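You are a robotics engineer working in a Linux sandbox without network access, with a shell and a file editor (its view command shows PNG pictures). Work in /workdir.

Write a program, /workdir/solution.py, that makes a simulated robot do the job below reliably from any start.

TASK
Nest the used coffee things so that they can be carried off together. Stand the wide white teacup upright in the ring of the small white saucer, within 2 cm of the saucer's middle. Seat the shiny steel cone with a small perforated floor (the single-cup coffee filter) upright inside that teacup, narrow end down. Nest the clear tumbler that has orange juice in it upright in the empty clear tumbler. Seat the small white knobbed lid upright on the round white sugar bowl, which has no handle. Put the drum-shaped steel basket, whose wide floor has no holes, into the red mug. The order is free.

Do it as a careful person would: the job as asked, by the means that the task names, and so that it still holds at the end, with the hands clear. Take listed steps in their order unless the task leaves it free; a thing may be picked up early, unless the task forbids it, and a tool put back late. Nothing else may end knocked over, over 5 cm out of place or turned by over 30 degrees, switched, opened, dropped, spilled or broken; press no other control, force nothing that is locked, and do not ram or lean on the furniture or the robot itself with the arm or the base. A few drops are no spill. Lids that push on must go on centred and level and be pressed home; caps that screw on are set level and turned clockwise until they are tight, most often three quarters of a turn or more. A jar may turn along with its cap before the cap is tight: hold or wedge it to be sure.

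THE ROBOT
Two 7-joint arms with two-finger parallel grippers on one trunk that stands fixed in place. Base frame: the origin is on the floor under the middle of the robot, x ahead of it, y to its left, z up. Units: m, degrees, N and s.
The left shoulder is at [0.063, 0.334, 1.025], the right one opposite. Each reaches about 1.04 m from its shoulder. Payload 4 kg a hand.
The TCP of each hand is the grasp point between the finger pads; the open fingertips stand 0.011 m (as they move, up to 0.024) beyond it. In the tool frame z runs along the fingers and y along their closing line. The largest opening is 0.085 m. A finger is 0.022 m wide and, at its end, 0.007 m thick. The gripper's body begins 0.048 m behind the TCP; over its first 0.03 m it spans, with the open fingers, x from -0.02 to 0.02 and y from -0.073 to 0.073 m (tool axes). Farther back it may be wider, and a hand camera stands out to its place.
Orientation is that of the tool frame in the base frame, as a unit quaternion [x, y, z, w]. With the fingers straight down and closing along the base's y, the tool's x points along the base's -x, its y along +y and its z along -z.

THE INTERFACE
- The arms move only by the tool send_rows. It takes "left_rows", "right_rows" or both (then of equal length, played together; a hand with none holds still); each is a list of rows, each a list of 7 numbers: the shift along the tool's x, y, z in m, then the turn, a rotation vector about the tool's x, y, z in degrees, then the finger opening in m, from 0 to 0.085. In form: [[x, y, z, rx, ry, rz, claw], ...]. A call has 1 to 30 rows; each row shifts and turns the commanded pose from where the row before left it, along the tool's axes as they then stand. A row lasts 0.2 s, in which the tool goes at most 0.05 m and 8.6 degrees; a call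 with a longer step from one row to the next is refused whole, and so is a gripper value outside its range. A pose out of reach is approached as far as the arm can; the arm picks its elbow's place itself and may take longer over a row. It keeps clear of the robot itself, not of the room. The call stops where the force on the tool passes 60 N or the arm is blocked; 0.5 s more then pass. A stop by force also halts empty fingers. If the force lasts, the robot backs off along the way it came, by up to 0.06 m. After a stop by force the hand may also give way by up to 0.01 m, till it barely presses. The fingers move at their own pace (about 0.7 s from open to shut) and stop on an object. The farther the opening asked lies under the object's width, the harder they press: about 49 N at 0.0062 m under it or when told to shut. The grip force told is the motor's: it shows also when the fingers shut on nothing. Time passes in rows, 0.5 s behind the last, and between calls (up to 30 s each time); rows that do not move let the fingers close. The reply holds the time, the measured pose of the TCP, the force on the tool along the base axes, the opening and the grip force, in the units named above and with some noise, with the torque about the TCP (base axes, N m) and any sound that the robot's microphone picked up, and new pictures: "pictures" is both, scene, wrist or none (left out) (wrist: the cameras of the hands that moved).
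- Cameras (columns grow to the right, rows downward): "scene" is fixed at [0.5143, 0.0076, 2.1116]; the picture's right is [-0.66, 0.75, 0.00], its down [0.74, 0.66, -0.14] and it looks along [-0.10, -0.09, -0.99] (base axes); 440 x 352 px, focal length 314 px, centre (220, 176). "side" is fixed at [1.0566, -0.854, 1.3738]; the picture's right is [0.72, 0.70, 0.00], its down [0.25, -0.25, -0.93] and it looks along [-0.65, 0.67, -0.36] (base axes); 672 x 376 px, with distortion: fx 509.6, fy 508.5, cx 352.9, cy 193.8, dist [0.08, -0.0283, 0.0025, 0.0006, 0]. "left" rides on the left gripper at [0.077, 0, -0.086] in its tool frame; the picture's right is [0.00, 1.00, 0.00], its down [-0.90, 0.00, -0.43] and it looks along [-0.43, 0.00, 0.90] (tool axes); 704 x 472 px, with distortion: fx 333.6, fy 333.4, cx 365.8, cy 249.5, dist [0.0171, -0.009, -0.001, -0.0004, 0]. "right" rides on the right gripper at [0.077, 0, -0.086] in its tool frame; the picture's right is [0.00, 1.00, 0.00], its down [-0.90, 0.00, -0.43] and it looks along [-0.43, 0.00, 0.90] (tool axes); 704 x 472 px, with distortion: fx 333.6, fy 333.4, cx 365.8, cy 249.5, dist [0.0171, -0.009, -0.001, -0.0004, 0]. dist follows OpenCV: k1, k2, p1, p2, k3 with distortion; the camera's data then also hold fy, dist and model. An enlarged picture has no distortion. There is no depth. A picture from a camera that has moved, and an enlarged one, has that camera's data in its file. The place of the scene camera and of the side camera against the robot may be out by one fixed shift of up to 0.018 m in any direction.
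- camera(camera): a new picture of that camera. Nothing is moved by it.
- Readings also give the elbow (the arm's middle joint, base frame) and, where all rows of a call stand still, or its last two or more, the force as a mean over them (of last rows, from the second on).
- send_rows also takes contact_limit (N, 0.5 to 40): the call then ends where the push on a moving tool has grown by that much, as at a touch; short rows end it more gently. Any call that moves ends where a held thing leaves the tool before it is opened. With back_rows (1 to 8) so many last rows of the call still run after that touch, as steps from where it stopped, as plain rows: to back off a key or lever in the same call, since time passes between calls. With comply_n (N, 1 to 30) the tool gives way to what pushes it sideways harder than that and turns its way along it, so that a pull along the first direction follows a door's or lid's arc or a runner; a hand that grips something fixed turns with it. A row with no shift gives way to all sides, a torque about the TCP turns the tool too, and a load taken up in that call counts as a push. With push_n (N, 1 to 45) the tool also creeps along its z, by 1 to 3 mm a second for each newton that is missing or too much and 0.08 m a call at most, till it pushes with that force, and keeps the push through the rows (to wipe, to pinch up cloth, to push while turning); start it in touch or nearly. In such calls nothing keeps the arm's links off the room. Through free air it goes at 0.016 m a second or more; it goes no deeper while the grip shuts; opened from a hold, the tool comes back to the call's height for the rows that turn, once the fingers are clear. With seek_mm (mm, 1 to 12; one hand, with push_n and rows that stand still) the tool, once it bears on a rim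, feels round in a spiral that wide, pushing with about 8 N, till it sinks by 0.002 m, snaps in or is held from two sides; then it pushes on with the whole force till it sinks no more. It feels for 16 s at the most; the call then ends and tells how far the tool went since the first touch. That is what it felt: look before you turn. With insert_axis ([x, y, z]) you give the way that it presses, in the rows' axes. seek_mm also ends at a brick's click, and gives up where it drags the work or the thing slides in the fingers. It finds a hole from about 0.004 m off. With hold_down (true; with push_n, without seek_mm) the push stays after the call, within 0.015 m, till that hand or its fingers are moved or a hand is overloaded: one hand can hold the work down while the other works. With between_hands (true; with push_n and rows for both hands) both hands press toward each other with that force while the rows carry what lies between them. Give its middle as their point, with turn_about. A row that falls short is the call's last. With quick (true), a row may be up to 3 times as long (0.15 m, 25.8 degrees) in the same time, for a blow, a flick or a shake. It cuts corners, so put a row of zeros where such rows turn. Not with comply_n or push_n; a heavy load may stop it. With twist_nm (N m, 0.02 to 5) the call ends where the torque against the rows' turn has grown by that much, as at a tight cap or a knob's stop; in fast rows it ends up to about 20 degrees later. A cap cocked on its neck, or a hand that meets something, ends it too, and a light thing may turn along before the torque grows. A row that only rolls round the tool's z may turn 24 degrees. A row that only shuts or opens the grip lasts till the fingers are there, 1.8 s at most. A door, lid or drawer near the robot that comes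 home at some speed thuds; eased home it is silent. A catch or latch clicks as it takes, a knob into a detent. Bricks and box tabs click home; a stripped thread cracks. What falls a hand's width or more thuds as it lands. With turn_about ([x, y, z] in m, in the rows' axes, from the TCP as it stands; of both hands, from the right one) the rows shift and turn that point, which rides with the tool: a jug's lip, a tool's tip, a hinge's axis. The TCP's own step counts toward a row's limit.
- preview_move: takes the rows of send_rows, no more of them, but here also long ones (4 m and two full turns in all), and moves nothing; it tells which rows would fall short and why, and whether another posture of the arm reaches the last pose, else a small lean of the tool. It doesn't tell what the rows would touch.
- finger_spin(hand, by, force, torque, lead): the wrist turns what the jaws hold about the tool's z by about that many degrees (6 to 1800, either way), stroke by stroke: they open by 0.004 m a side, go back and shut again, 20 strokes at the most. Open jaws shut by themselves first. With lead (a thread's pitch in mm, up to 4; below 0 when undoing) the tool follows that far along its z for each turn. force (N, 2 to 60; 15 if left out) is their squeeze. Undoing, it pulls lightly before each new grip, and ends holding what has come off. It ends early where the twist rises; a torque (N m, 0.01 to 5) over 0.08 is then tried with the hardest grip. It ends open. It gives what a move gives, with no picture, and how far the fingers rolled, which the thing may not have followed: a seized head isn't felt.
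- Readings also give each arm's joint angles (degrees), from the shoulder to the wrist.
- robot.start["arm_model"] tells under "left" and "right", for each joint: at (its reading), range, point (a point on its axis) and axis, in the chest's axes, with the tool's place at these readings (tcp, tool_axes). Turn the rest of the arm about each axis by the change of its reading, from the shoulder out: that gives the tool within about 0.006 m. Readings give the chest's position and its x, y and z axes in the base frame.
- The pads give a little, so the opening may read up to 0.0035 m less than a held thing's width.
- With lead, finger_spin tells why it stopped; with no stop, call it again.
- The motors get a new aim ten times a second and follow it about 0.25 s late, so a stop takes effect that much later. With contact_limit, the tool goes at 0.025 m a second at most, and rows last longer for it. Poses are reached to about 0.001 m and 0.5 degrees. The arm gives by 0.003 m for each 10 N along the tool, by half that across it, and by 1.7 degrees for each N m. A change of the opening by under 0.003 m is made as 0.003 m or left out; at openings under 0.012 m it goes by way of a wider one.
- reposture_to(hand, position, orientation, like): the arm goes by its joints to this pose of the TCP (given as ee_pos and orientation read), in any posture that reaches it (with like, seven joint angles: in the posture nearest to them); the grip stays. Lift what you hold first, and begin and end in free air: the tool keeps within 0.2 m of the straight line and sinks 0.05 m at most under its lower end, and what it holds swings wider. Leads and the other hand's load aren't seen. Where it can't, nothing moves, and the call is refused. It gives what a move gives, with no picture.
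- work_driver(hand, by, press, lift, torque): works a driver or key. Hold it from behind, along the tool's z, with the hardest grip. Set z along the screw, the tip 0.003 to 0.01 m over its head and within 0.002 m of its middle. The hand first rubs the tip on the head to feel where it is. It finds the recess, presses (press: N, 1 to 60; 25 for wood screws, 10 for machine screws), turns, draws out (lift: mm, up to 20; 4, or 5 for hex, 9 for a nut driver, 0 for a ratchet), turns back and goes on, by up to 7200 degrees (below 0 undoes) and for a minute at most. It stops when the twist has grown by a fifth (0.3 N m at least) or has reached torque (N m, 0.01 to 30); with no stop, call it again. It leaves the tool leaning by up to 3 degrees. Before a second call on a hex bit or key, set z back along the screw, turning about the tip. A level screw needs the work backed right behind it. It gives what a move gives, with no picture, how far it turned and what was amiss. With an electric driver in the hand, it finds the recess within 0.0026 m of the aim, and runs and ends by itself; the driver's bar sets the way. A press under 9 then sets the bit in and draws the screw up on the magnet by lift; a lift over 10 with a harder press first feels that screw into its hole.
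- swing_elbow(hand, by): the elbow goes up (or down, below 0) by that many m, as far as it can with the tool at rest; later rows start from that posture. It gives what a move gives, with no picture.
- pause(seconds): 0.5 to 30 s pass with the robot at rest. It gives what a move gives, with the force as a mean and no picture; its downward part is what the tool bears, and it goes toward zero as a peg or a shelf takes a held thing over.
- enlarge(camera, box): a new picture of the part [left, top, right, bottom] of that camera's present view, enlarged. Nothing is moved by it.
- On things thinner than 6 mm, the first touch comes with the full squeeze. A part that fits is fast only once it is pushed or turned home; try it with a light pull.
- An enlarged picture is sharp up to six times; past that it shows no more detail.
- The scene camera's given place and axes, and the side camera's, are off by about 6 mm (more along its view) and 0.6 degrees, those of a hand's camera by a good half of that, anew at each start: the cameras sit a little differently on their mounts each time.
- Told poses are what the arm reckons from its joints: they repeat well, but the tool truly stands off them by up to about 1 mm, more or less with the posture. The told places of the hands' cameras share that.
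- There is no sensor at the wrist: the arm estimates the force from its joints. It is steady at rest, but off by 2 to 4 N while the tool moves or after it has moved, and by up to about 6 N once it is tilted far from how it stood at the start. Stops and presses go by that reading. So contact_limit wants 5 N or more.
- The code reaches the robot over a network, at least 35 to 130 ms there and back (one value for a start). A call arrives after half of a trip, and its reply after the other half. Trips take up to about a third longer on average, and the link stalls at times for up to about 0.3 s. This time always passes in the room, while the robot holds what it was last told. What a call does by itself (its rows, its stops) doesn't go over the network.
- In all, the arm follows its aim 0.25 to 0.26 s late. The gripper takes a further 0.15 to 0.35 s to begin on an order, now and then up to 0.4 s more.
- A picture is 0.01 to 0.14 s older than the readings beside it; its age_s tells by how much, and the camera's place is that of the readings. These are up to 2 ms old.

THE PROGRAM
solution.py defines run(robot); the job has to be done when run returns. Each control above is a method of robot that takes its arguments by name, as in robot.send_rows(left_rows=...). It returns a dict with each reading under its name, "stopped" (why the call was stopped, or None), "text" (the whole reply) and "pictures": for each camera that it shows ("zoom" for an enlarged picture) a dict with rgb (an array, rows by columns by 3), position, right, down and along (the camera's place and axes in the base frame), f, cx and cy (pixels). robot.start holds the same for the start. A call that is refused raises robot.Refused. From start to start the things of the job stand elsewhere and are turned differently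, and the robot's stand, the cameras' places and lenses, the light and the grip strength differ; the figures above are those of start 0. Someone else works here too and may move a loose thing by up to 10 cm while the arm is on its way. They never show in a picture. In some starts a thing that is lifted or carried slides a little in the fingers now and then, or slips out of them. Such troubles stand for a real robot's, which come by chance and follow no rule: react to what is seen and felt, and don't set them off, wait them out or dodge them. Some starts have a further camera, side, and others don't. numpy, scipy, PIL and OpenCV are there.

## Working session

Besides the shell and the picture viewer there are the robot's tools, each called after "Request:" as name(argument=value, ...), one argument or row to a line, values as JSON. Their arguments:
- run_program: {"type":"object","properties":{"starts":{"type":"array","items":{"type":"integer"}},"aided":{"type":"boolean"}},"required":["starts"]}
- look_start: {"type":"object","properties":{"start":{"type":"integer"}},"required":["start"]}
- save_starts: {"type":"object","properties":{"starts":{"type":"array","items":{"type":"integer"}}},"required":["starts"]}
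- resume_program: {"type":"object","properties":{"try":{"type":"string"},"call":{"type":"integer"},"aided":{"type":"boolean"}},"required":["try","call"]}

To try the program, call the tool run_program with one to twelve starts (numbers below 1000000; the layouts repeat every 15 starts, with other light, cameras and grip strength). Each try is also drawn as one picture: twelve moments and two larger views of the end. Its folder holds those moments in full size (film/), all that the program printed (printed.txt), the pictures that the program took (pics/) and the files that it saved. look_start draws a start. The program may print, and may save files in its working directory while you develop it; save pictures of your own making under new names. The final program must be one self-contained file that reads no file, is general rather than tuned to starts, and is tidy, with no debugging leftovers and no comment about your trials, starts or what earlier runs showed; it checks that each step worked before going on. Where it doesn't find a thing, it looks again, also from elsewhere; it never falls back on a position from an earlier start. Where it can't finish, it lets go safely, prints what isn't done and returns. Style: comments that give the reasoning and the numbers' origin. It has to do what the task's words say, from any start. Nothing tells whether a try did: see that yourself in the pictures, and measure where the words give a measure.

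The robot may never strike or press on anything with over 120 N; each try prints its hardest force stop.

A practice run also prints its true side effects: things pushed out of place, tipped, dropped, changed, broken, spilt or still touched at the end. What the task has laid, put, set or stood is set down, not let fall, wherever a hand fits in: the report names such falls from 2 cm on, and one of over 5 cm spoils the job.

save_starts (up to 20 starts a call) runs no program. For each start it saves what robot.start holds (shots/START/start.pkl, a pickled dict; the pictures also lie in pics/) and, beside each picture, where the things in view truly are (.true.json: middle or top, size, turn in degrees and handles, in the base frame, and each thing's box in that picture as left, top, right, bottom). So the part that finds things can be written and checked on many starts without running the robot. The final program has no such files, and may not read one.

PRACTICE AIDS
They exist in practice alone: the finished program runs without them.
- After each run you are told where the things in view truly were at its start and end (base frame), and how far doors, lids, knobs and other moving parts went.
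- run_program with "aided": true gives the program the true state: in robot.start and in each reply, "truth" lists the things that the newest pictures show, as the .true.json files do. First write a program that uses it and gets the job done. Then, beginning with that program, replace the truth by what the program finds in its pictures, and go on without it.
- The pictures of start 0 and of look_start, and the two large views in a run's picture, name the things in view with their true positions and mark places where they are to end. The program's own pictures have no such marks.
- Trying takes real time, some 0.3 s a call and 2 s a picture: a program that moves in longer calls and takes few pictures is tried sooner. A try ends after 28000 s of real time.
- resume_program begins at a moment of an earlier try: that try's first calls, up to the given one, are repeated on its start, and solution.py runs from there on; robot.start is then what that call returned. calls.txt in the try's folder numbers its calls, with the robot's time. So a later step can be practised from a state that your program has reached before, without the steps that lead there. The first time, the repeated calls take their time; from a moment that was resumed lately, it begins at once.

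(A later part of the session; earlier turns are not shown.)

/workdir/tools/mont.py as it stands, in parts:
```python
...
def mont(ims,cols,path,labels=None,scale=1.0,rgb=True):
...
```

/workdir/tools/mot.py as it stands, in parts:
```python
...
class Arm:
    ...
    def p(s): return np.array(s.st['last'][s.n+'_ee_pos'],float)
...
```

```bash
cd /workdir; ls runs; cat runs/*start1[67]/printed.txt | cut -c1-230; df -h .
```

```text
002_start0
003_start0
004_start0
005_start0
006_start0
007_start0
008_start0
009_start16
009_start17
009_start18
009_start19
009_start21
009_start22
009_start23
009_start24
009_start25
009_start27
009_start28
009_start29
right move [ 0.33 -0.38  1.2 ] [-60.   0.   0.] err 0.4mm 0.36deg stop= t=2.4 F=[1.7, -2.0, 1.9] gap=0.0853 gf=0.1 q=[10.2, -5.3, 18.5, 83.0, 1.5, 102.0, 128.9] model=[  0.56 101.99 129.78]
left move [0.54   0.0934 1.1895] [90. 25.  0.] err 0.4mm 0.18deg stop= t=5.5 F=[-0.2, -0.3, 0.9] gap=0.0853 gf=0.0 q=[14.8, 26.1, 5.0, 51.5, -27.0, 97.0, 75.0] model=[  0.66  95.55 -73.24]
left move [0.431  0.1767 1.1895] [150.  25.   0.] err 1.1mm 0.54deg stop= t=7.8 F=[-0.3, -1.3, 1.0] gap=0.0853 gf=0.1 q=[24.0, -6.2, 4.4, 91.5, -3.9, 69.6, 10.8] model=[  0.52  70.21 -10.78]
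left move [0.5166 0.32   1.1895] [180.  25.   0.] err 1.4mm 0.46deg stop= t=9.6 F=[0.8, 0.2, 0.6] gap=0.0853 gf=0.1 q=[14.0, 1.8, 13.1, 83.7, -0.1, 69.9, -0.7] model=[ 0.55 69.46  2.64]
left move [0.431  0.4433 1.1895] [210.  25.   0.] err 0.8mm 0.50deg stop= t=11.1 F=[1.0, 1.0, -0.3] gap=0.0853 gf=0.2 q=[12.0, -8.2, 19.0, 92.7, 12.2, 71.9, -24.2] model=[ 0.51 71.64 21.28]
left move [0.54   0.5266 1.1895] [270.  25.   0.] err 1.4mm 0.40deg stop= t=13.4 F=[0.0, 0.3, 0.7] gap=0.0853 gf=0.0 q=[5.0, 25.8, 25.3, 53.4, 13.3, 95.3, -70.7] model=[ 0.66 97.1  78.58]
left move [0.36 0.45 1.19] [180.  25.   0.] err 1.0mm 0.41deg stop= t=16.6 F=[-0.2, 0.0, 0.7] gap=0.0853 gf=0.1 q=[13.7, -19.6, 30.1, 98.5, 2.7, 74.3, 17.2] model=[  0.49  76.64 -35.71]
right move [ 0.54   -0.0934  1.1895] [-90.  25.   0.] err 2.9mm 0.77deg stop= t=18.9 F=[-0.9, -2.2, 2.2] gap=0.0853 gf=0.0 q=[20.0, 26.4, 14.6, 51.8, -31.1, 98.4, 77.4] model=[ 0.66 95.55 73.24]
right move [ 0.431  -0.1767  1.1895] [-150.   25.    0.] err 1.8mm 0.63deg stop= t=21.2 F=[-0.5, -0.4, 0.8] gap=0.0853 gf=0.0 q=[32.8, -6.7, 12.4, 92.1, -3.1, 69.2, 10.3] model=[ 0.52 70.21 10.78]
right move [ 0.5166 -0.32    1.1895] [-180.   25.    0.] err 1.3mm 0.46deg stop= t=23.5 F=[1.0, 0.2, 2.1] gap=0.0853 gf=0.1 q=[22.0, 1.4, 21.0, 83.9, 0.3, 70.1, -1.1] model=[ 0.55 69.46 -2.64]
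right move [ 0.431  -0.4433  1.1895] [-210.   25.    0.] err 1.5mm 0.40deg stop= t=25.7 F=[-0.2, 1.3, 0.3] gap=0.0853 gf=0.1 q=[15.7, -8.0, 22.1, 92.4, 12.9, 72.2, -24.8] model=[  0.51  71.64 -21.28]
right move [ 0.54   -0.5266  1.1895] [-270.   25.    0.] err 1.6mm 0.26deg stop= t=28.8 F=[3.0, 0.0, 0.7] gap=0.0853 gf=0.0 q=[9.1, 25.7, 32.8, 55.0, 10.0, 94.0, -68.8] model=[  0.66  97.1  -78.58]
right move [ 0.33 -0.38  1.2 ] [-60.   0.   0.] err 0.5mm 0.26deg stop= t=2.2 F=[-1.0, -0.5, 0.1] gap=0.0851 gf=0.0 q=[16.3, -5.5, 23.9, 83.0, 2.0, 102.2, 127.9] model=[  0.56 101.99 129.78]
left move [0.54   0.0934 1.1895] [90. 25.  0.] err 1.0mm 0.18deg stop= t=5.7 F=[0.4, 0.5, -0.3] gap=0.0851 gf=0.1 q=[20.1, 26.2, 15.9, 51.9, -32.2, 98.6, 78.0] model=[  0.66  95.55 -73.24]
left move [0.431  0.1767 1.1895] [150.  25.   0.] err 0.8mm 0.26deg stop= t=8.0 F=[1.9, -1.2, 0.0] gap=0.0851 gf=0.1 q=[34.4, -6.4, 13.5, 91.4, -2.7, 69.8, 9.7] model=[  0.52  70.21 -10.78]
left move [0.5166 0.32   1.1895] [180.  25.   0.] err 0.6mm 0.21deg stop= t=9.7 F=[1.8, 1.8, -0.1] gap=0.0851 gf=0.1 q=[23.2, 1.3, 22.5, 84.1, -0.2, 69.8, -0.6] model=[ 0.55 69.46  2.64]
left move [0.431  0.4433 1.1895] [210.  25.   0.] err 1.3mm 0.40deg stop= t=12.0 F=[1.1, -0.1, 1.0] gap=0.0851 gf=0.1 q=[20.1, -8.9, 24.7, 93.1, 14.9, 72.2, -26.8] model=[ 0.51 71.64 21.28]
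left move [0.54   0.5266 1.1895] [270.  25.   0.] err 0.7mm 0.25deg stop= t=14.5 F=[-1.1, 0.3, 1.4] gap=0.0851 gf=0.0 q=[8.7, 26.2, 32.7, 54.0, 9.5, 94.7, -68.2] model=[ 0.66 97.1  78.58]
left move [0.36 0.45 1.19] [180.  25.   0.] err 0.3mm 0.40deg stop= t=18.4 F=[1.4, 0.2, 1.3] gap=0.0851 gf=0.0 q=[24.0, -21.5, 34.5, 98.3, 7.9, 75.1, 10.8] model=[  0.49  76.64 -35.71]
right move [ 0.54   -0.0934  1.1895] [-90.  25.   0.] err 2.0mm 0.48deg stop= t=20.6 F=[-1.4, -1.5, -0.8] gap=0.0851 gf=0.0 q=[22.6, 26.5, 20.4, 51.9, -34.0, 99.2, 78.7] model=[ 0.66 95.55 73.24]
right move [ 0.431  -0.1767  1.1895] [-150.   25.    0.] err 1.6mm 0.59deg stop= t=23.0 F=[-1.2, 0.1, -3.2] gap=0.0851 gf=0.2 q=[38.4, -6.7, 17.3, 91.7, -2.1, 69.5, 9.4] model=[ 0.52 70.21 10.78]
right move [ 0.5166 -0.32    1.1895] [-180.   25.    0.] err 1.0mm 0.44deg stop= t=25.3 F=[-1.2, 0.7, -0.2] gap=0.0851 gf=0.0 q=[27.0, 1.3, 26.5, 84.3, -0.6, 69.9, -0.3] model=[ 0.55 69.46 -2.64]
right move [ 0.431  -0.4433  1.1895] [-210.   25.    0.] err 0.8mm 0.52deg stop= t=27.7 F=[-2.1, 0.2, -1.1] gap=0.0851 gf=0.1 q=[21.2, -8.8, 25.5, 92.7, 15.3, 72.6, -26.9] model=[  0.51  71.64 -21.28]
right move [ 0.54   -0.5266  1.1895] [-270.   25.    0.] err 1.3mm 0.28deg stop= t=30.8 F=[0.0, -1.2, -0.7] gap=0.0851 gf=0.0 q=[9.4, 26.0, 34.0, 54.7, 8.9, 94.2, -67.9] model=[  0.66  97.1  -78.58]
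Filesystem      Size  Used Avail Use% Mounted on
/dev/vda        252G  2.0G   80G   3% /
```

```bash
cd /workdir; ls; ls tools runs view | head -120; cat tools/mot.py
```

```text
pics
runs
shots
solution.py
start0
tools
view
runs:
002_start0
003_start0
004_start0
005_start0
006_start0
007_start0
008_start0
009_start16
009_start17
009_start18
009_start19
009_start21
009_start22
009_start23
009_start24
009_start25
009_start27
009_start28
009_start29

tools:
base.py
ex1.py
ex2.py
ex3.py
ex4.py
ex5.py
ex6.py
mont.py
mot.py
prof.py
vis.py

view:
a.png
all_scene.png
all_side.png
b.png
cal0.pkl
ex1_obl_z.png
ex1_side.png
ex1_top_z.png
import numpy as np, cv2, pickle, os, json, time
from scipy.spatial.transform import Rotation as Rot
CAM_POS=np.array([0.077,0,-0.086])
SHOULDER={'left':np.array([0.063,0.334,1.025]),'right':np.array([0.063,-0.334,1.025])}
UPPER,FORE,WRIST=0.4208,0.3143,0.3095
FLIP=np.diag([-1.,1,-1])
def frame(yaw,pitch=0.,roll=0.):
    return Rot.from_euler('z',yaw,degrees=True).as_matrix()@FLIP@Rot.from_euler('YX',[pitch,roll],degrees=True).as_matrix()
def angles(R):
    y,p,r=Rot.from_matrix(R@FLIP).as_euler('ZYX',degrees=True)
    return np.array([y,p,-r])
def posture(side,p,R):
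    S=SHOULDER[side]; W=p-WRIST*R[:,2]; d=W-S; L=np.linalg.norm(d)
    Lc=min(L,UPPER+FORE-1e-4)
    e=np.arcsin(d[2]/L)-np.arccos((FORE**2+Lc**2-UPPER**2)/(2*FORE*Lc))
    az=np.arctan2(d[1],d[0])
    f=np.array([np.cos(az)*np.cos(e),np.sin(az)*np.cos(e),np.sin(e)])
    ft=R.T@f
    return L,np.degrees(np.arccos(ft[2])),np.degrees(np.arctan2(ft[1],ft[0]))
class Arm:
    def __init__(s,robot,name,st):
        s.r=robot;s.n=name;s.st=st;s.claw=min(0.085,st['last'][name+'_finger_gap'])
    @property
    def p(s): return np.array(s.st['last'][s.n+'_ee_pos'],float)
    @property
    def R(s): return Rot.from_quat(s.st['last'][s.n+'_orientation']).as_matrix()
    def get(s,k): return s.st['last'][s.n+'_'+k]
    def unwrap(s,p,a):
        d=p-SHOULDER[s.n]; az=np.degrees(np.arctan2(d[1],d[0]))
        return np.array([az+(a[0]-az)%360,a[1],a[2]])
    def rows(s,p,a,claw,step,ang):
        p0=s.p;R0=s.R;a0=s.unwrap(p0,angles(R0));a=s.unwrap(p,a)
        n=int(max(1,np.ceil(np.linalg.norm(p-p0)/step),np.ceil(np.linalg.norm(a-a0)*1.05/ang)))
        out=[]
        for k in range(1,n+1):
            R1=frame(*(a0+(a-a0)*k/n))
            out.append([*map(float,R0.T@((p-p0)/n)),*map(float,Rot.from_matrix(R0.T@R1).as_rotvec(degrees=True)),float(claw)])
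            R0=R1
        return out
    def send(s,rows,**kw):
        for i in range(0,len(rows),30):
            s.st['last']=r=s.r.send_rows(**{s.n+'_rows':rows[i:i+30]},**kw)
            if r['stopped']: break
        return r
    def move(s,p,a=None,claw=None,step=0.045,ang=8.0,**kw):
        if claw is not None: s.claw=claw
        if a is not None: s.a=np.array(a,float)
        p=np.array(p,float)
        r=s.send(s.rows(p,s.a,s.claw,step,ang),**kw)
        R=frame(*s.a)
        e=np.linalg.norm(s.p-p); an=np.degrees(Rot.from_matrix(s.R.T@R).magnitude())
        print(f"{s.n} move {np.round(p,4)} {np.round(s.a)} err {e*1000:.1f}mm {an:.2f}deg stop={(r['stopped'] or '')[:50]} t={r['t']} F={s.get('contact_force')} gap={s.get('finger_gap')} gf={s.get('gripper_force')} q={s.get('joint angles')} model={np.round(posture(s.n,p,R),2)}")
        return r
    def grip(s,claw,n=1):
        s.claw=claw
        r=s.send([[0,0,0,0,0,0,claw]]*n)
        print(f"{s.n} grip {claw} -> {s.get('finger_gap')} gf={s.get('gripper_force')} F={s.get('contact_force')} stopped={r['stopped']}")
        return r
    def snap(s):
        r=s.r.camera(camera=s.n)
        if s.n+'_ee_pos' in r: s.st['last']=r
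        pic=r['pictures'][s.n]; pic['tcp']=s.p; pic['R']=s.R; pic['gap']=s.get('finger_gap'); pic['truth']=r.get('truth'); pic['hand']=s.n
        return pic
def project(pic,P,dist=True):
    P=np.asarray(P,float)-pic['position']
    x=P@pic['right'];y=P@pic['down'];z=P@pic['along']
    x=x/z;y=y/z
    if dist and 'dist' in pic:
        k1,k2,p1,p2,k3=pic['dist'];r2=x*x+y*y;k=1+k1*r2+k2*r2*r2+k3*r2**3
        x,y=x*k+2*p1*x*y+p2*(r2+2*x*x),y*k+p1*(r2+2*y*y)+2*p2*x*y
    return np.stack([pic['f']*x+pic['cx'],pic.get('fy',pic['f'])*y+pic['cy']],-1)
def zoom_at(robot,cam,pic,P,half):
    u=project(pic,P); z=(np.asarray(P)-pic['position'])@pic['along']
    h=pic['f']*half/z; H,W=pic['rgb'].shape[:2]
    box=[int(max(0,u[0]-h)),int(max(0,u[1]-h)),int(min(W,u[0]+h)),int(min(H,u[1]+h))]
    r=robot.enlarge(camera=cam,box=box)
    z=r['pictures']['zoom']; z['truth']=r.get('truth'); z['hand']=cam
    return z
def save(name,obj):
    pickle.dump(obj,open(name+'.pkl','wb'))
def things(reply):
    T={}
    for t in reply['truth']:
        if 'centre' not in t: continue
        n=t['name']
        while n in T: n+='2'
        T[n]=t
    return T
def tip(gap): return 0.024-0.0572*(1-np.sqrt(1-((gap-0.012)/0.1144)**2))
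def tru(robot,name,near=None):
    r=robot.camera(camera='side')
    c=[t for t in r['truth'] if t['name']==name and 'centre' in t]
    if near is not None: c.sort(key=lambda t:np.linalg.norm(np.array(t['centre'][:2])-near[:2]))
    if not c: print('   truth',name,'not seen'); return None
    t=c[0]; print('   truth',name,t['centre'],'tilt',t['tilt'],t['foot_top_z'],'yaw',t['yaw'])
    return t
```

```bash
cd /workdir; cat tools/vis.py; cat tools/mont.py; cat tools/ex3.py; cat tools/ex5.py
```

```text
import numpy as np, cv2
from scipy.spatial.transform import Rotation as Rot
from scipy.optimize import least_squares
class View:
    def __init__(s,pic,fix=np.zeros(6)):
        s.rgb=pic['rgb']; s.pic=pic
        s.K=np.array([[pic['f'],0,pic['cx']],[0,pic.get('fy',pic['f']),pic['cy']],[0,0,1.]])
        s.dist=np.array(pic.get('dist',np.zeros(5)),float)
        s.R0=Rot.from_matrix(np.column_stack([pic['right'],pic['down'],pic['along']])).as_matrix()
        s.p0=np.array(pic['position'],float)
        s.mount(fix)
    def mount(s,fix):
        s.p=s.p0+s.R0@fix[:3]; s.R=s.R0@Rot.from_rotvec(fix[3:]).as_matrix()
    def project(s,P):
        c=(np.asarray(P,float)-s.p)@s.R
        z=np.maximum(c[...,2],1e-3); x=np.clip(c[...,0]/z,-1.6,1.6);y=np.clip(c[...,1]/z,-1.6,1.6)
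        k1,k2,p1,p2,k3=s.dist;r2=x*x+y*y;k=1+r2*(k1+r2*(k2+r2*k3))
        x,y=x*k+2*p1*x*y+p2*(r2+2*x*x),y*k+p1*(r2+2*y*y)+2*p2*x*y
        return np.stack([s.K[0,0]*x+s.K[0,2],s.K[1,1]*y+s.K[1,2]],-1)
    def rays(s,uv):
        n=cv2.undistortPoints(np.asarray(uv,float).reshape(-1,1,2),s.K,s.dist).reshape(-1,2)
        return np.column_stack([n,np.ones(len(n))])
    def on_plane(s,rays,z):
        d=rays@s.R.T
        return s.p+d*((z-s.p[2])/d[:,2])[:,None]
    def sample(s,img,P):
        uv=s.project(P).astype(np.float32)
        return cv2.remap(img,uv[...,0],uv[...,1],cv2.INTER_LINEAR,borderMode=cv2.BORDER_CONSTANT,borderValue=0)
def grid(x0,x1,y0,y1,z,res):
    X,Y=np.meshgrid(np.arange(x0,x1,res),np.arange(y0,y1,res),indexing='ij')
    return np.stack([X,Y,np.full_like(X,z)],-1)
def free_mask(shape):
    H,W=shape[:2]; m=np.ones((H,W),np.float32)
    cv2.fillPoly(m,[np.array([[0,472],[0,420],[60,405],[120,395],[205,330],[225,298],[265,298],[268,335],[225,420],[215,472]])],0)
    cv2.fillPoly(m,[np.array([[704,472],[704,412],[640,400],[610,390],[545,330],[525,298],[482,298],[482,335],[520,420],[530,472]])],0)
    return m
def speckle(view,G):
    g=np.log(view.rgb.astype(np.float32).mean(2)+8)
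    t=view.sample(g,G); ok=view.sample(free_mask(g.shape),G)>0.99
    cosv=(view.p[2]-G[...,2])/np.linalg.norm(view.p-G,axis=-1)
    ok&=cosv>0.55
    hp=cv2.GaussianBlur(t,(0,0),1.0)-cv2.GaussianBlur(t,(0,0),4)
    return hp,cv2.erode(ok.astype(np.uint8),np.ones((13,13)))>0
def matches(views,z,box,res=0.001,half=18,reach=14):
    G=grid(*box,z,res); S=[speckle(v,G) for v in views]; out=[]
    k=np.ones((2*half+1,)*2,np.uint8)
    inner=[cv2.erode(ok.astype(np.uint8),k)>0 for _,ok in S]
    m=half+reach
    for a in range(len(views)):
        for b in range(a+1,len(views)):
            both=inner[a]&inner[b]; A=[];B=[]
            for i in range(m,G.shape[0]-m,22):
                for j in range(m,G.shape[1]-m,22):
                    if not both[i,j]: continue
                    c=cv2.matchTemplate(S[b][0][i-m:i+m+1,j-m:j+m+1],S[a][0][i-half:i+half+1,j-half:j+half+1],cv2.TM_CCOEFF_NORMED)
                    u,w=np.unravel_index(c.argmax(),c.shape)
                    if c[u,w]<0.75 or min(u,w)==0 or max(u,w)==2*reach: continue
                    cu=2*c[u,w]-c[u-1,w]-c[u+1,w];cw=2*c[u,w]-c[u,w-1]-c[u,w+1]
                    if min(cu,cw)<0.06: continue
                    du=0.5*(c[u+1,w]-c[u-1,w])/cu;dw=0.5*(c[u,w+1]-c[u,w-1])/cw
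                    A.append(G[i,j]);B.append(G[i,j]+[(u+du-reach)*res,(w+dw-reach)*res,0])
            if len(A)>=6: out.append((a,b,views[a].rays(views[a].project(A)),views[b].rays(views[b].project(B))))
    return out
def calibrate(views,z,box,pose_sigma=(0.0003,0.0005),verbose=False):
    x=np.zeros(7);x[6]=z;n=len(views)
    for it in range(2):
        for v in views: v.mount(x[:6])
        M=matches(views,x[6],box)
        def res(q):
            e=q[7:].reshape(n,6)
            for v,d in zip(views,e): v.mount(q[:6]+d)
            r=[((views[a].on_plane(A,q[6])-views[b].on_plane(B,q[6]))[:,:2]/0.0003).ravel() for a,b,A,B in M]
            r=np.concatenate(r); r=np.sign(r)*np.sqrt(np.log1p(r*r))
            return np.concatenate([r,q[:3]/0.004,q[3:6]/0.007,(e[:,:3]/pose_sigma[0]).ravel(),(e[:,3:]/pose_sigma[1]).ravel()])
        s=least_squares(res,np.concatenate([x,np.zeros(6*n)]),x_scale=0.001)
        x=s.x[:7]
        if verbose:
            res(s.x)
            err=np.concatenate([np.linalg.norm(views[a].on_plane(A,x[6])-views[b].on_plane(B,x[6]),axis=1) for a,b,A,B in M])
            cov=np.linalg.inv(s.jac.T@s.jac)
            print([(a,b,len(A)) for a,b,A,B in M] if it==0 else '',np.round(x[:3]*1000,2),np.round(np.degrees(x[3:6]),3),round(x[6],4),'med err',np.median(err)*1000,'sd',np.round(np.sqrt(np.diag(cov))[:7]*1000,2))
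            if it: print(np.round(s.x[7:].reshape(n,6)*1000,2))
    for v in views: v.mount(x[:6])
    return x[:6],x[6]
import cv2,numpy as np
def mont(ims,cols,path,labels=None,scale=1.0,rgb=True):
    ims=[np.ascontiguousarray(i[...,::-1] if rgb else i) for i in ims]
    if scale!=1: ims=[cv2.resize(i,None,fx=scale,fy=scale,interpolation=cv2.INTER_AREA if scale<1 else cv2.INTER_CUBIC) for i in ims]
    H=max(i.shape[0] for i in ims);W=max(i.shape[1] for i in ims)
    ims=[cv2.copyMakeBorder(i,0,H-i.shape[0],0,W-i.shape[1],0) for i in ims]
    if labels:
        for i,l in zip(ims,labels):
            cv2.putText(i,str(l),(4,14),0,0.45,(0,0,0),3);cv2.putText(i,str(l),(4,14),0,0.45,(0,255,255),1)
    while len(ims)%cols: ims.append(np.zeros((H,W,3),np.uint8))
    cv2.imwrite(path,np.vstack([np.hstack(ims[r:r+cols]) for r in range(0,len(ims),cols)]))
def run(robot):
    st={'last':robot.start}
    out={'truth':robot.start['truth'],'start':{k:v for k,v in robot.start['pictures'].items() if k in('left','right')}}
    Arm(robot,'right',st).move([0.33,-0.38,1.2],[-60,0,0])
    for n,s in (('left',1),('right',-1)):
        A=Arm(robot,n,st); out[n]=[]
        for x,y,yaw in ((0.54,0.06,90),(0.46,0.16,150),(0.55,0.32,180),(0.46,0.46,210),(0.54,0.56,270)):
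            a=[s*yaw,25,0]
            A.move(np.array([x,s*y,1.30])-frame(*a)@CAM_POS,a)
            out[n].append(A.snap())
        if s>0: A.move([0.36,s*0.45,1.19],[180,25,0])
    save('ex3',out)
def run(robot):
    st={'last':robot.start}
    T=things(robot.start)
    L=Arm(robot,'left',st);Rr=Arm(robot,'right',st)
    out={}
    side=robot.start['pictures']['side']
    def shot(tag,A,P,half=0.07):
        out['s '+tag]=zoom_at(robot,'side',side,P,half); out['w '+tag]=A.snap()
    cup=np.array([0.485,0.411]); sau=np.array([0.645,0.253])
    # filter into cup
    A=L; c=np.array(T['single filter basket']['centre']); g=0.036; z=0.936-0.011+tip(g)
    A.move([c[0],c[1],1.06],[120,0,0],0.02); A.move([c[0],c[1],z+0.02]); A.move([c[0],c[1],z],step=0.005,contact_limit=8); A.grip(g,3)
    A.move([c[0],c[1],1.03],step=0.015); A.move([*cup,1.03],step=0.03); shot('filter over',A,[*cup,0.98])
    for zz in (0.99,0.975,0.968,0.962,0.956):
        r=A.move([*cup,zz],step=0.003,contact_limit=6); tru(robot,'single filter basket')
        if r['stopped']: break
    shot('filter down',A,[*cup,0.96])
    A.grip(0.02,3); A.move([*cup,1.04],step=0.015); tru(robot,'single filter basket'); tru(robot,'teacup'); shot('filter in',A,[*cup,0.96])
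    # cup on saucer
    a=[270,0,-6]; R=frame(*a); u=frame(270)[:,1]
    rimpt=np.array([*cup,0.9724])-u*0.0425
    p=rimpt+R[:,2]*(0.018-0.024)
    A.move(p+[0,0,0.07],a,0.02); shot('cup over',A,[*cup,0.98]); A.move(p-R[:,2]*0.03); A.move(p,step=0.005,contact_limit=8); A.grip(0.0,1); tru(robot,'teacup')
    off=p-np.array([*cup,0.91])
    A.move(p+[0,0,0.04],step=0.008); tru(robot,'teacup'); shot('cup held',A,[*cup,0.99])
    q=np.array([*sau,0.91])+off
    A.move(q+[0,0,0.04],step=0.03); tru(robot,'teacup'); shot('cup above',A,[*sau,0.97],0.09)
    A.move(q+[0,0,0.0],step=0.002,contact_limit=6); tru(robot,'teacup')
    A.grip(0.02,3); A.move(A.p-R[:,2]*0.05,step=0.015); tru(robot,'teacup'); tru(robot,'saucer');tru(robot,'single filter basket'); shot('cup on',A,[*sau,0.95],0.09)
    A.move(A.p+[0,0,0.04]); A.move([0.35,0.4,1.15],[180,25,0])
    # lid
    A=Rr; c=np.array([0.481,-0.026]); b=np.array([0.634,0.049]); a=[200,20,0]; R=frame(*a)
    p=np.array([*c,0.941])-R[:,2]*0.014
    A.move([0.4,-0.1,1.15],a,0.04); A.move(p-R[:,2]*0.07); shot('lid over',A,[*c,0.95]); A.move(p-R[:,2]*0.03); A.move(p,step=0.005,contact_limit=8); A.grip(0.0,1)
    off=p-np.array([*c,0.91])
    A.move(p+[0,0,0.085],step=0.015); tru(robot,'sugar bowl lid'); shot('lid held',A,[*c,1.0])
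    q=np.array([*b,0.91])+off
    A.move(q+[0,0,0.085],step=0.03); shot('lid above',A,[*b,0.98])
    A.move(q+[0,0,0.05],step=0.002,contact_limit=6); tru(robot,'sugar bowl lid')
    A.grip(0.04,3); A.move(A.p-R[:,2]*0.05,step=0.015); tru(robot,'sugar bowl lid'); tru(robot,'sugar bowl'); shot('lid on',A,[*b,0.97])
    # tumbler
    c=np.array([0.5555,-0.194]); b=np.array([0.4815,-0.442]); a=[-100,0,0]
    A.move([*c,1.09],a,0.085); shot('glass over',A,[*c,0.98],0.08); A.move([*c,1.03]); A.move([*c,0.99],step=0.005,contact_limit=8); A.grip(0.0,1); tru(robot,'tumbler',c)
    A.move([*c,1.095],step=0.015); tru(robot,'tumbler',c); shot('glass held',A,[*c,1.06],0.08)
    A.move([*b,1.095],step=0.02); shot('glass above',A,[*b,1.02],0.11)
    A.move([*b,1.0],step=0.002,contact_limit=6); shot('glass down',A,[*b,0.99],0.1)
    A.grip(0.085,3); A.move(A.p+[0,0,0.06],step=0.01); shot('glass in',A,[*b,0.99],0.1)
    print([t for t in out['s glass in']['truth'] if t['name']=='tumbler'])
    # drum
    c=np.array(T['blind filter basket']['centre']); z=0.9334-0.011+tip(g); m=np.array([0.568,-0.571])
    A.move([0.56,-0.25,1.11]);A.move([c[0],c[1],1.04],[-60,0,0],0.02); A.move([c[0],c[1],z+0.02]); A.move([c[0],c[1],z],step=0.005,contact_limit=8); A.grip(g,3)
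    A.move([c[0],c[1],1.06],step=0.015); A.move([0.62,-0.45,1.06],step=0.03); A.move([*m,1.06],[-110,0,0],step=0.03); shot('drum over',A,[*m,1.01])
    A.move([*m,0.985],step=0.003,contact_limit=6); tru(robot,'blind filter basket'); shot('drum down',A,[*m,1.01])
    A.grip(0.02,3); A.move([*m,1.08],step=0.015); tru(robot,'blind filter basket'); shot('drum in',A,[*m,1.0])
    save('ex5',out)
```

```bash
cd /workdir; cat > /tmp/v1.py <<'E'
import sys; sys.path.insert(0,'tools')
import pickle, numpy as np
from mont import mont
d=pickle.load(open('runs/009_start17/ex3.pkl','rb'))
print(d['left'][0].keys())
ims=[p['rgb'] for p in d['left']+d['right']]+[d['start']['left']['rgb'],d['start']['right']['rgb']]
mont(ims,3,'view/a.png',labels=list(range(12)),scale=0.75)
for t in d['truth']: print(t)
E
python /tmp/v1.py
```

```text
dict_keys(['position', 'right', 'down', 'along', 'f', 'cx', 'cy', 'fy', 'dist', 'model', 'age_s', 'rgb', 'tcp', 'R', 'gap', 'truth', 'hand'])
{'name': 'teacup', 'centre': [0.375, 0.248, 0.941], 'size': [0.112, 0.086, 0.062], 'yaw': -90.0, 'tilt': 0, 'foot_top_z': [0.91, 0.972], 'handles': [[0.375, 0.196, 0.95]]}
{'name': 'saucer', 'centre': [0.522, 0.191, 0.92], 'size': [0.15, 0.148, 0.02], 'yaw': 0.0, 'tilt': 0, 'foot_top_z': [0.91, 0.93]}
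{'name': 'single filter basket', 'centre': [0.388, 0.072, 0.923], 'size': [0.069, 0.069, 0.026], 'yaw': -169.0, 'tilt': 0, 'foot_top_z': [0.91, 0.936]}
{'name': 'teacup', 'top': [0.375, 0.26, 0.917], 'size': [0.035, 0.035], 'yaw': -90.0}
{'name': 'sugar bowl lid', 'centre': [0.41, -0.07, 0.928], 'size': [0.078, 0.078, 0.036], 'yaw': -90.0, 'tilt': 0, 'foot_top_z': [0.91, 0.946], 'handles': [[0.41, -0.07, 0.942]]}
{'name': 'sugar bowl', 'centre': [0.547, -0.008, 0.942], 'size': [0.089, 0.089, 0.065], 'yaw': -71.0, 'tilt': 0, 'foot_top_z': [0.91, 0.975]}
{'name': 'tumbler', 'centre': [0.477, -0.186, 0.956], 'size': [0.08, 0.078, 0.092], 'yaw': 99.0, 'tilt': 0, 'foot_top_z': [0.91, 1.002]}
{'name': 'tumbler', 'centre': [0.457, -0.319, 0.956], 'size': [0.08, 0.078, 0.092], 'yaw': -105.0, 'tilt': 0, 'foot_top_z': [0.91, 1.002]}
{'name': 'blind filter basket', 'centre': [0.57, -0.25, 0.922], 'size': [0.069, 0.069, 0.023], 'yaw': -90.0, 'tilt': 0, 'foot_top_z': [0.91, 0.933]}
{'name': 'mug', 'centre': [0.493, -0.491, 0.957], 'size': [0.116, 0.078, 0.095], 'yaw': -54.0, 'tilt': 0, 'foot_top_z': [0.91, 1.005], 'handles': [[0.525, -0.534, 0.965]]}
```

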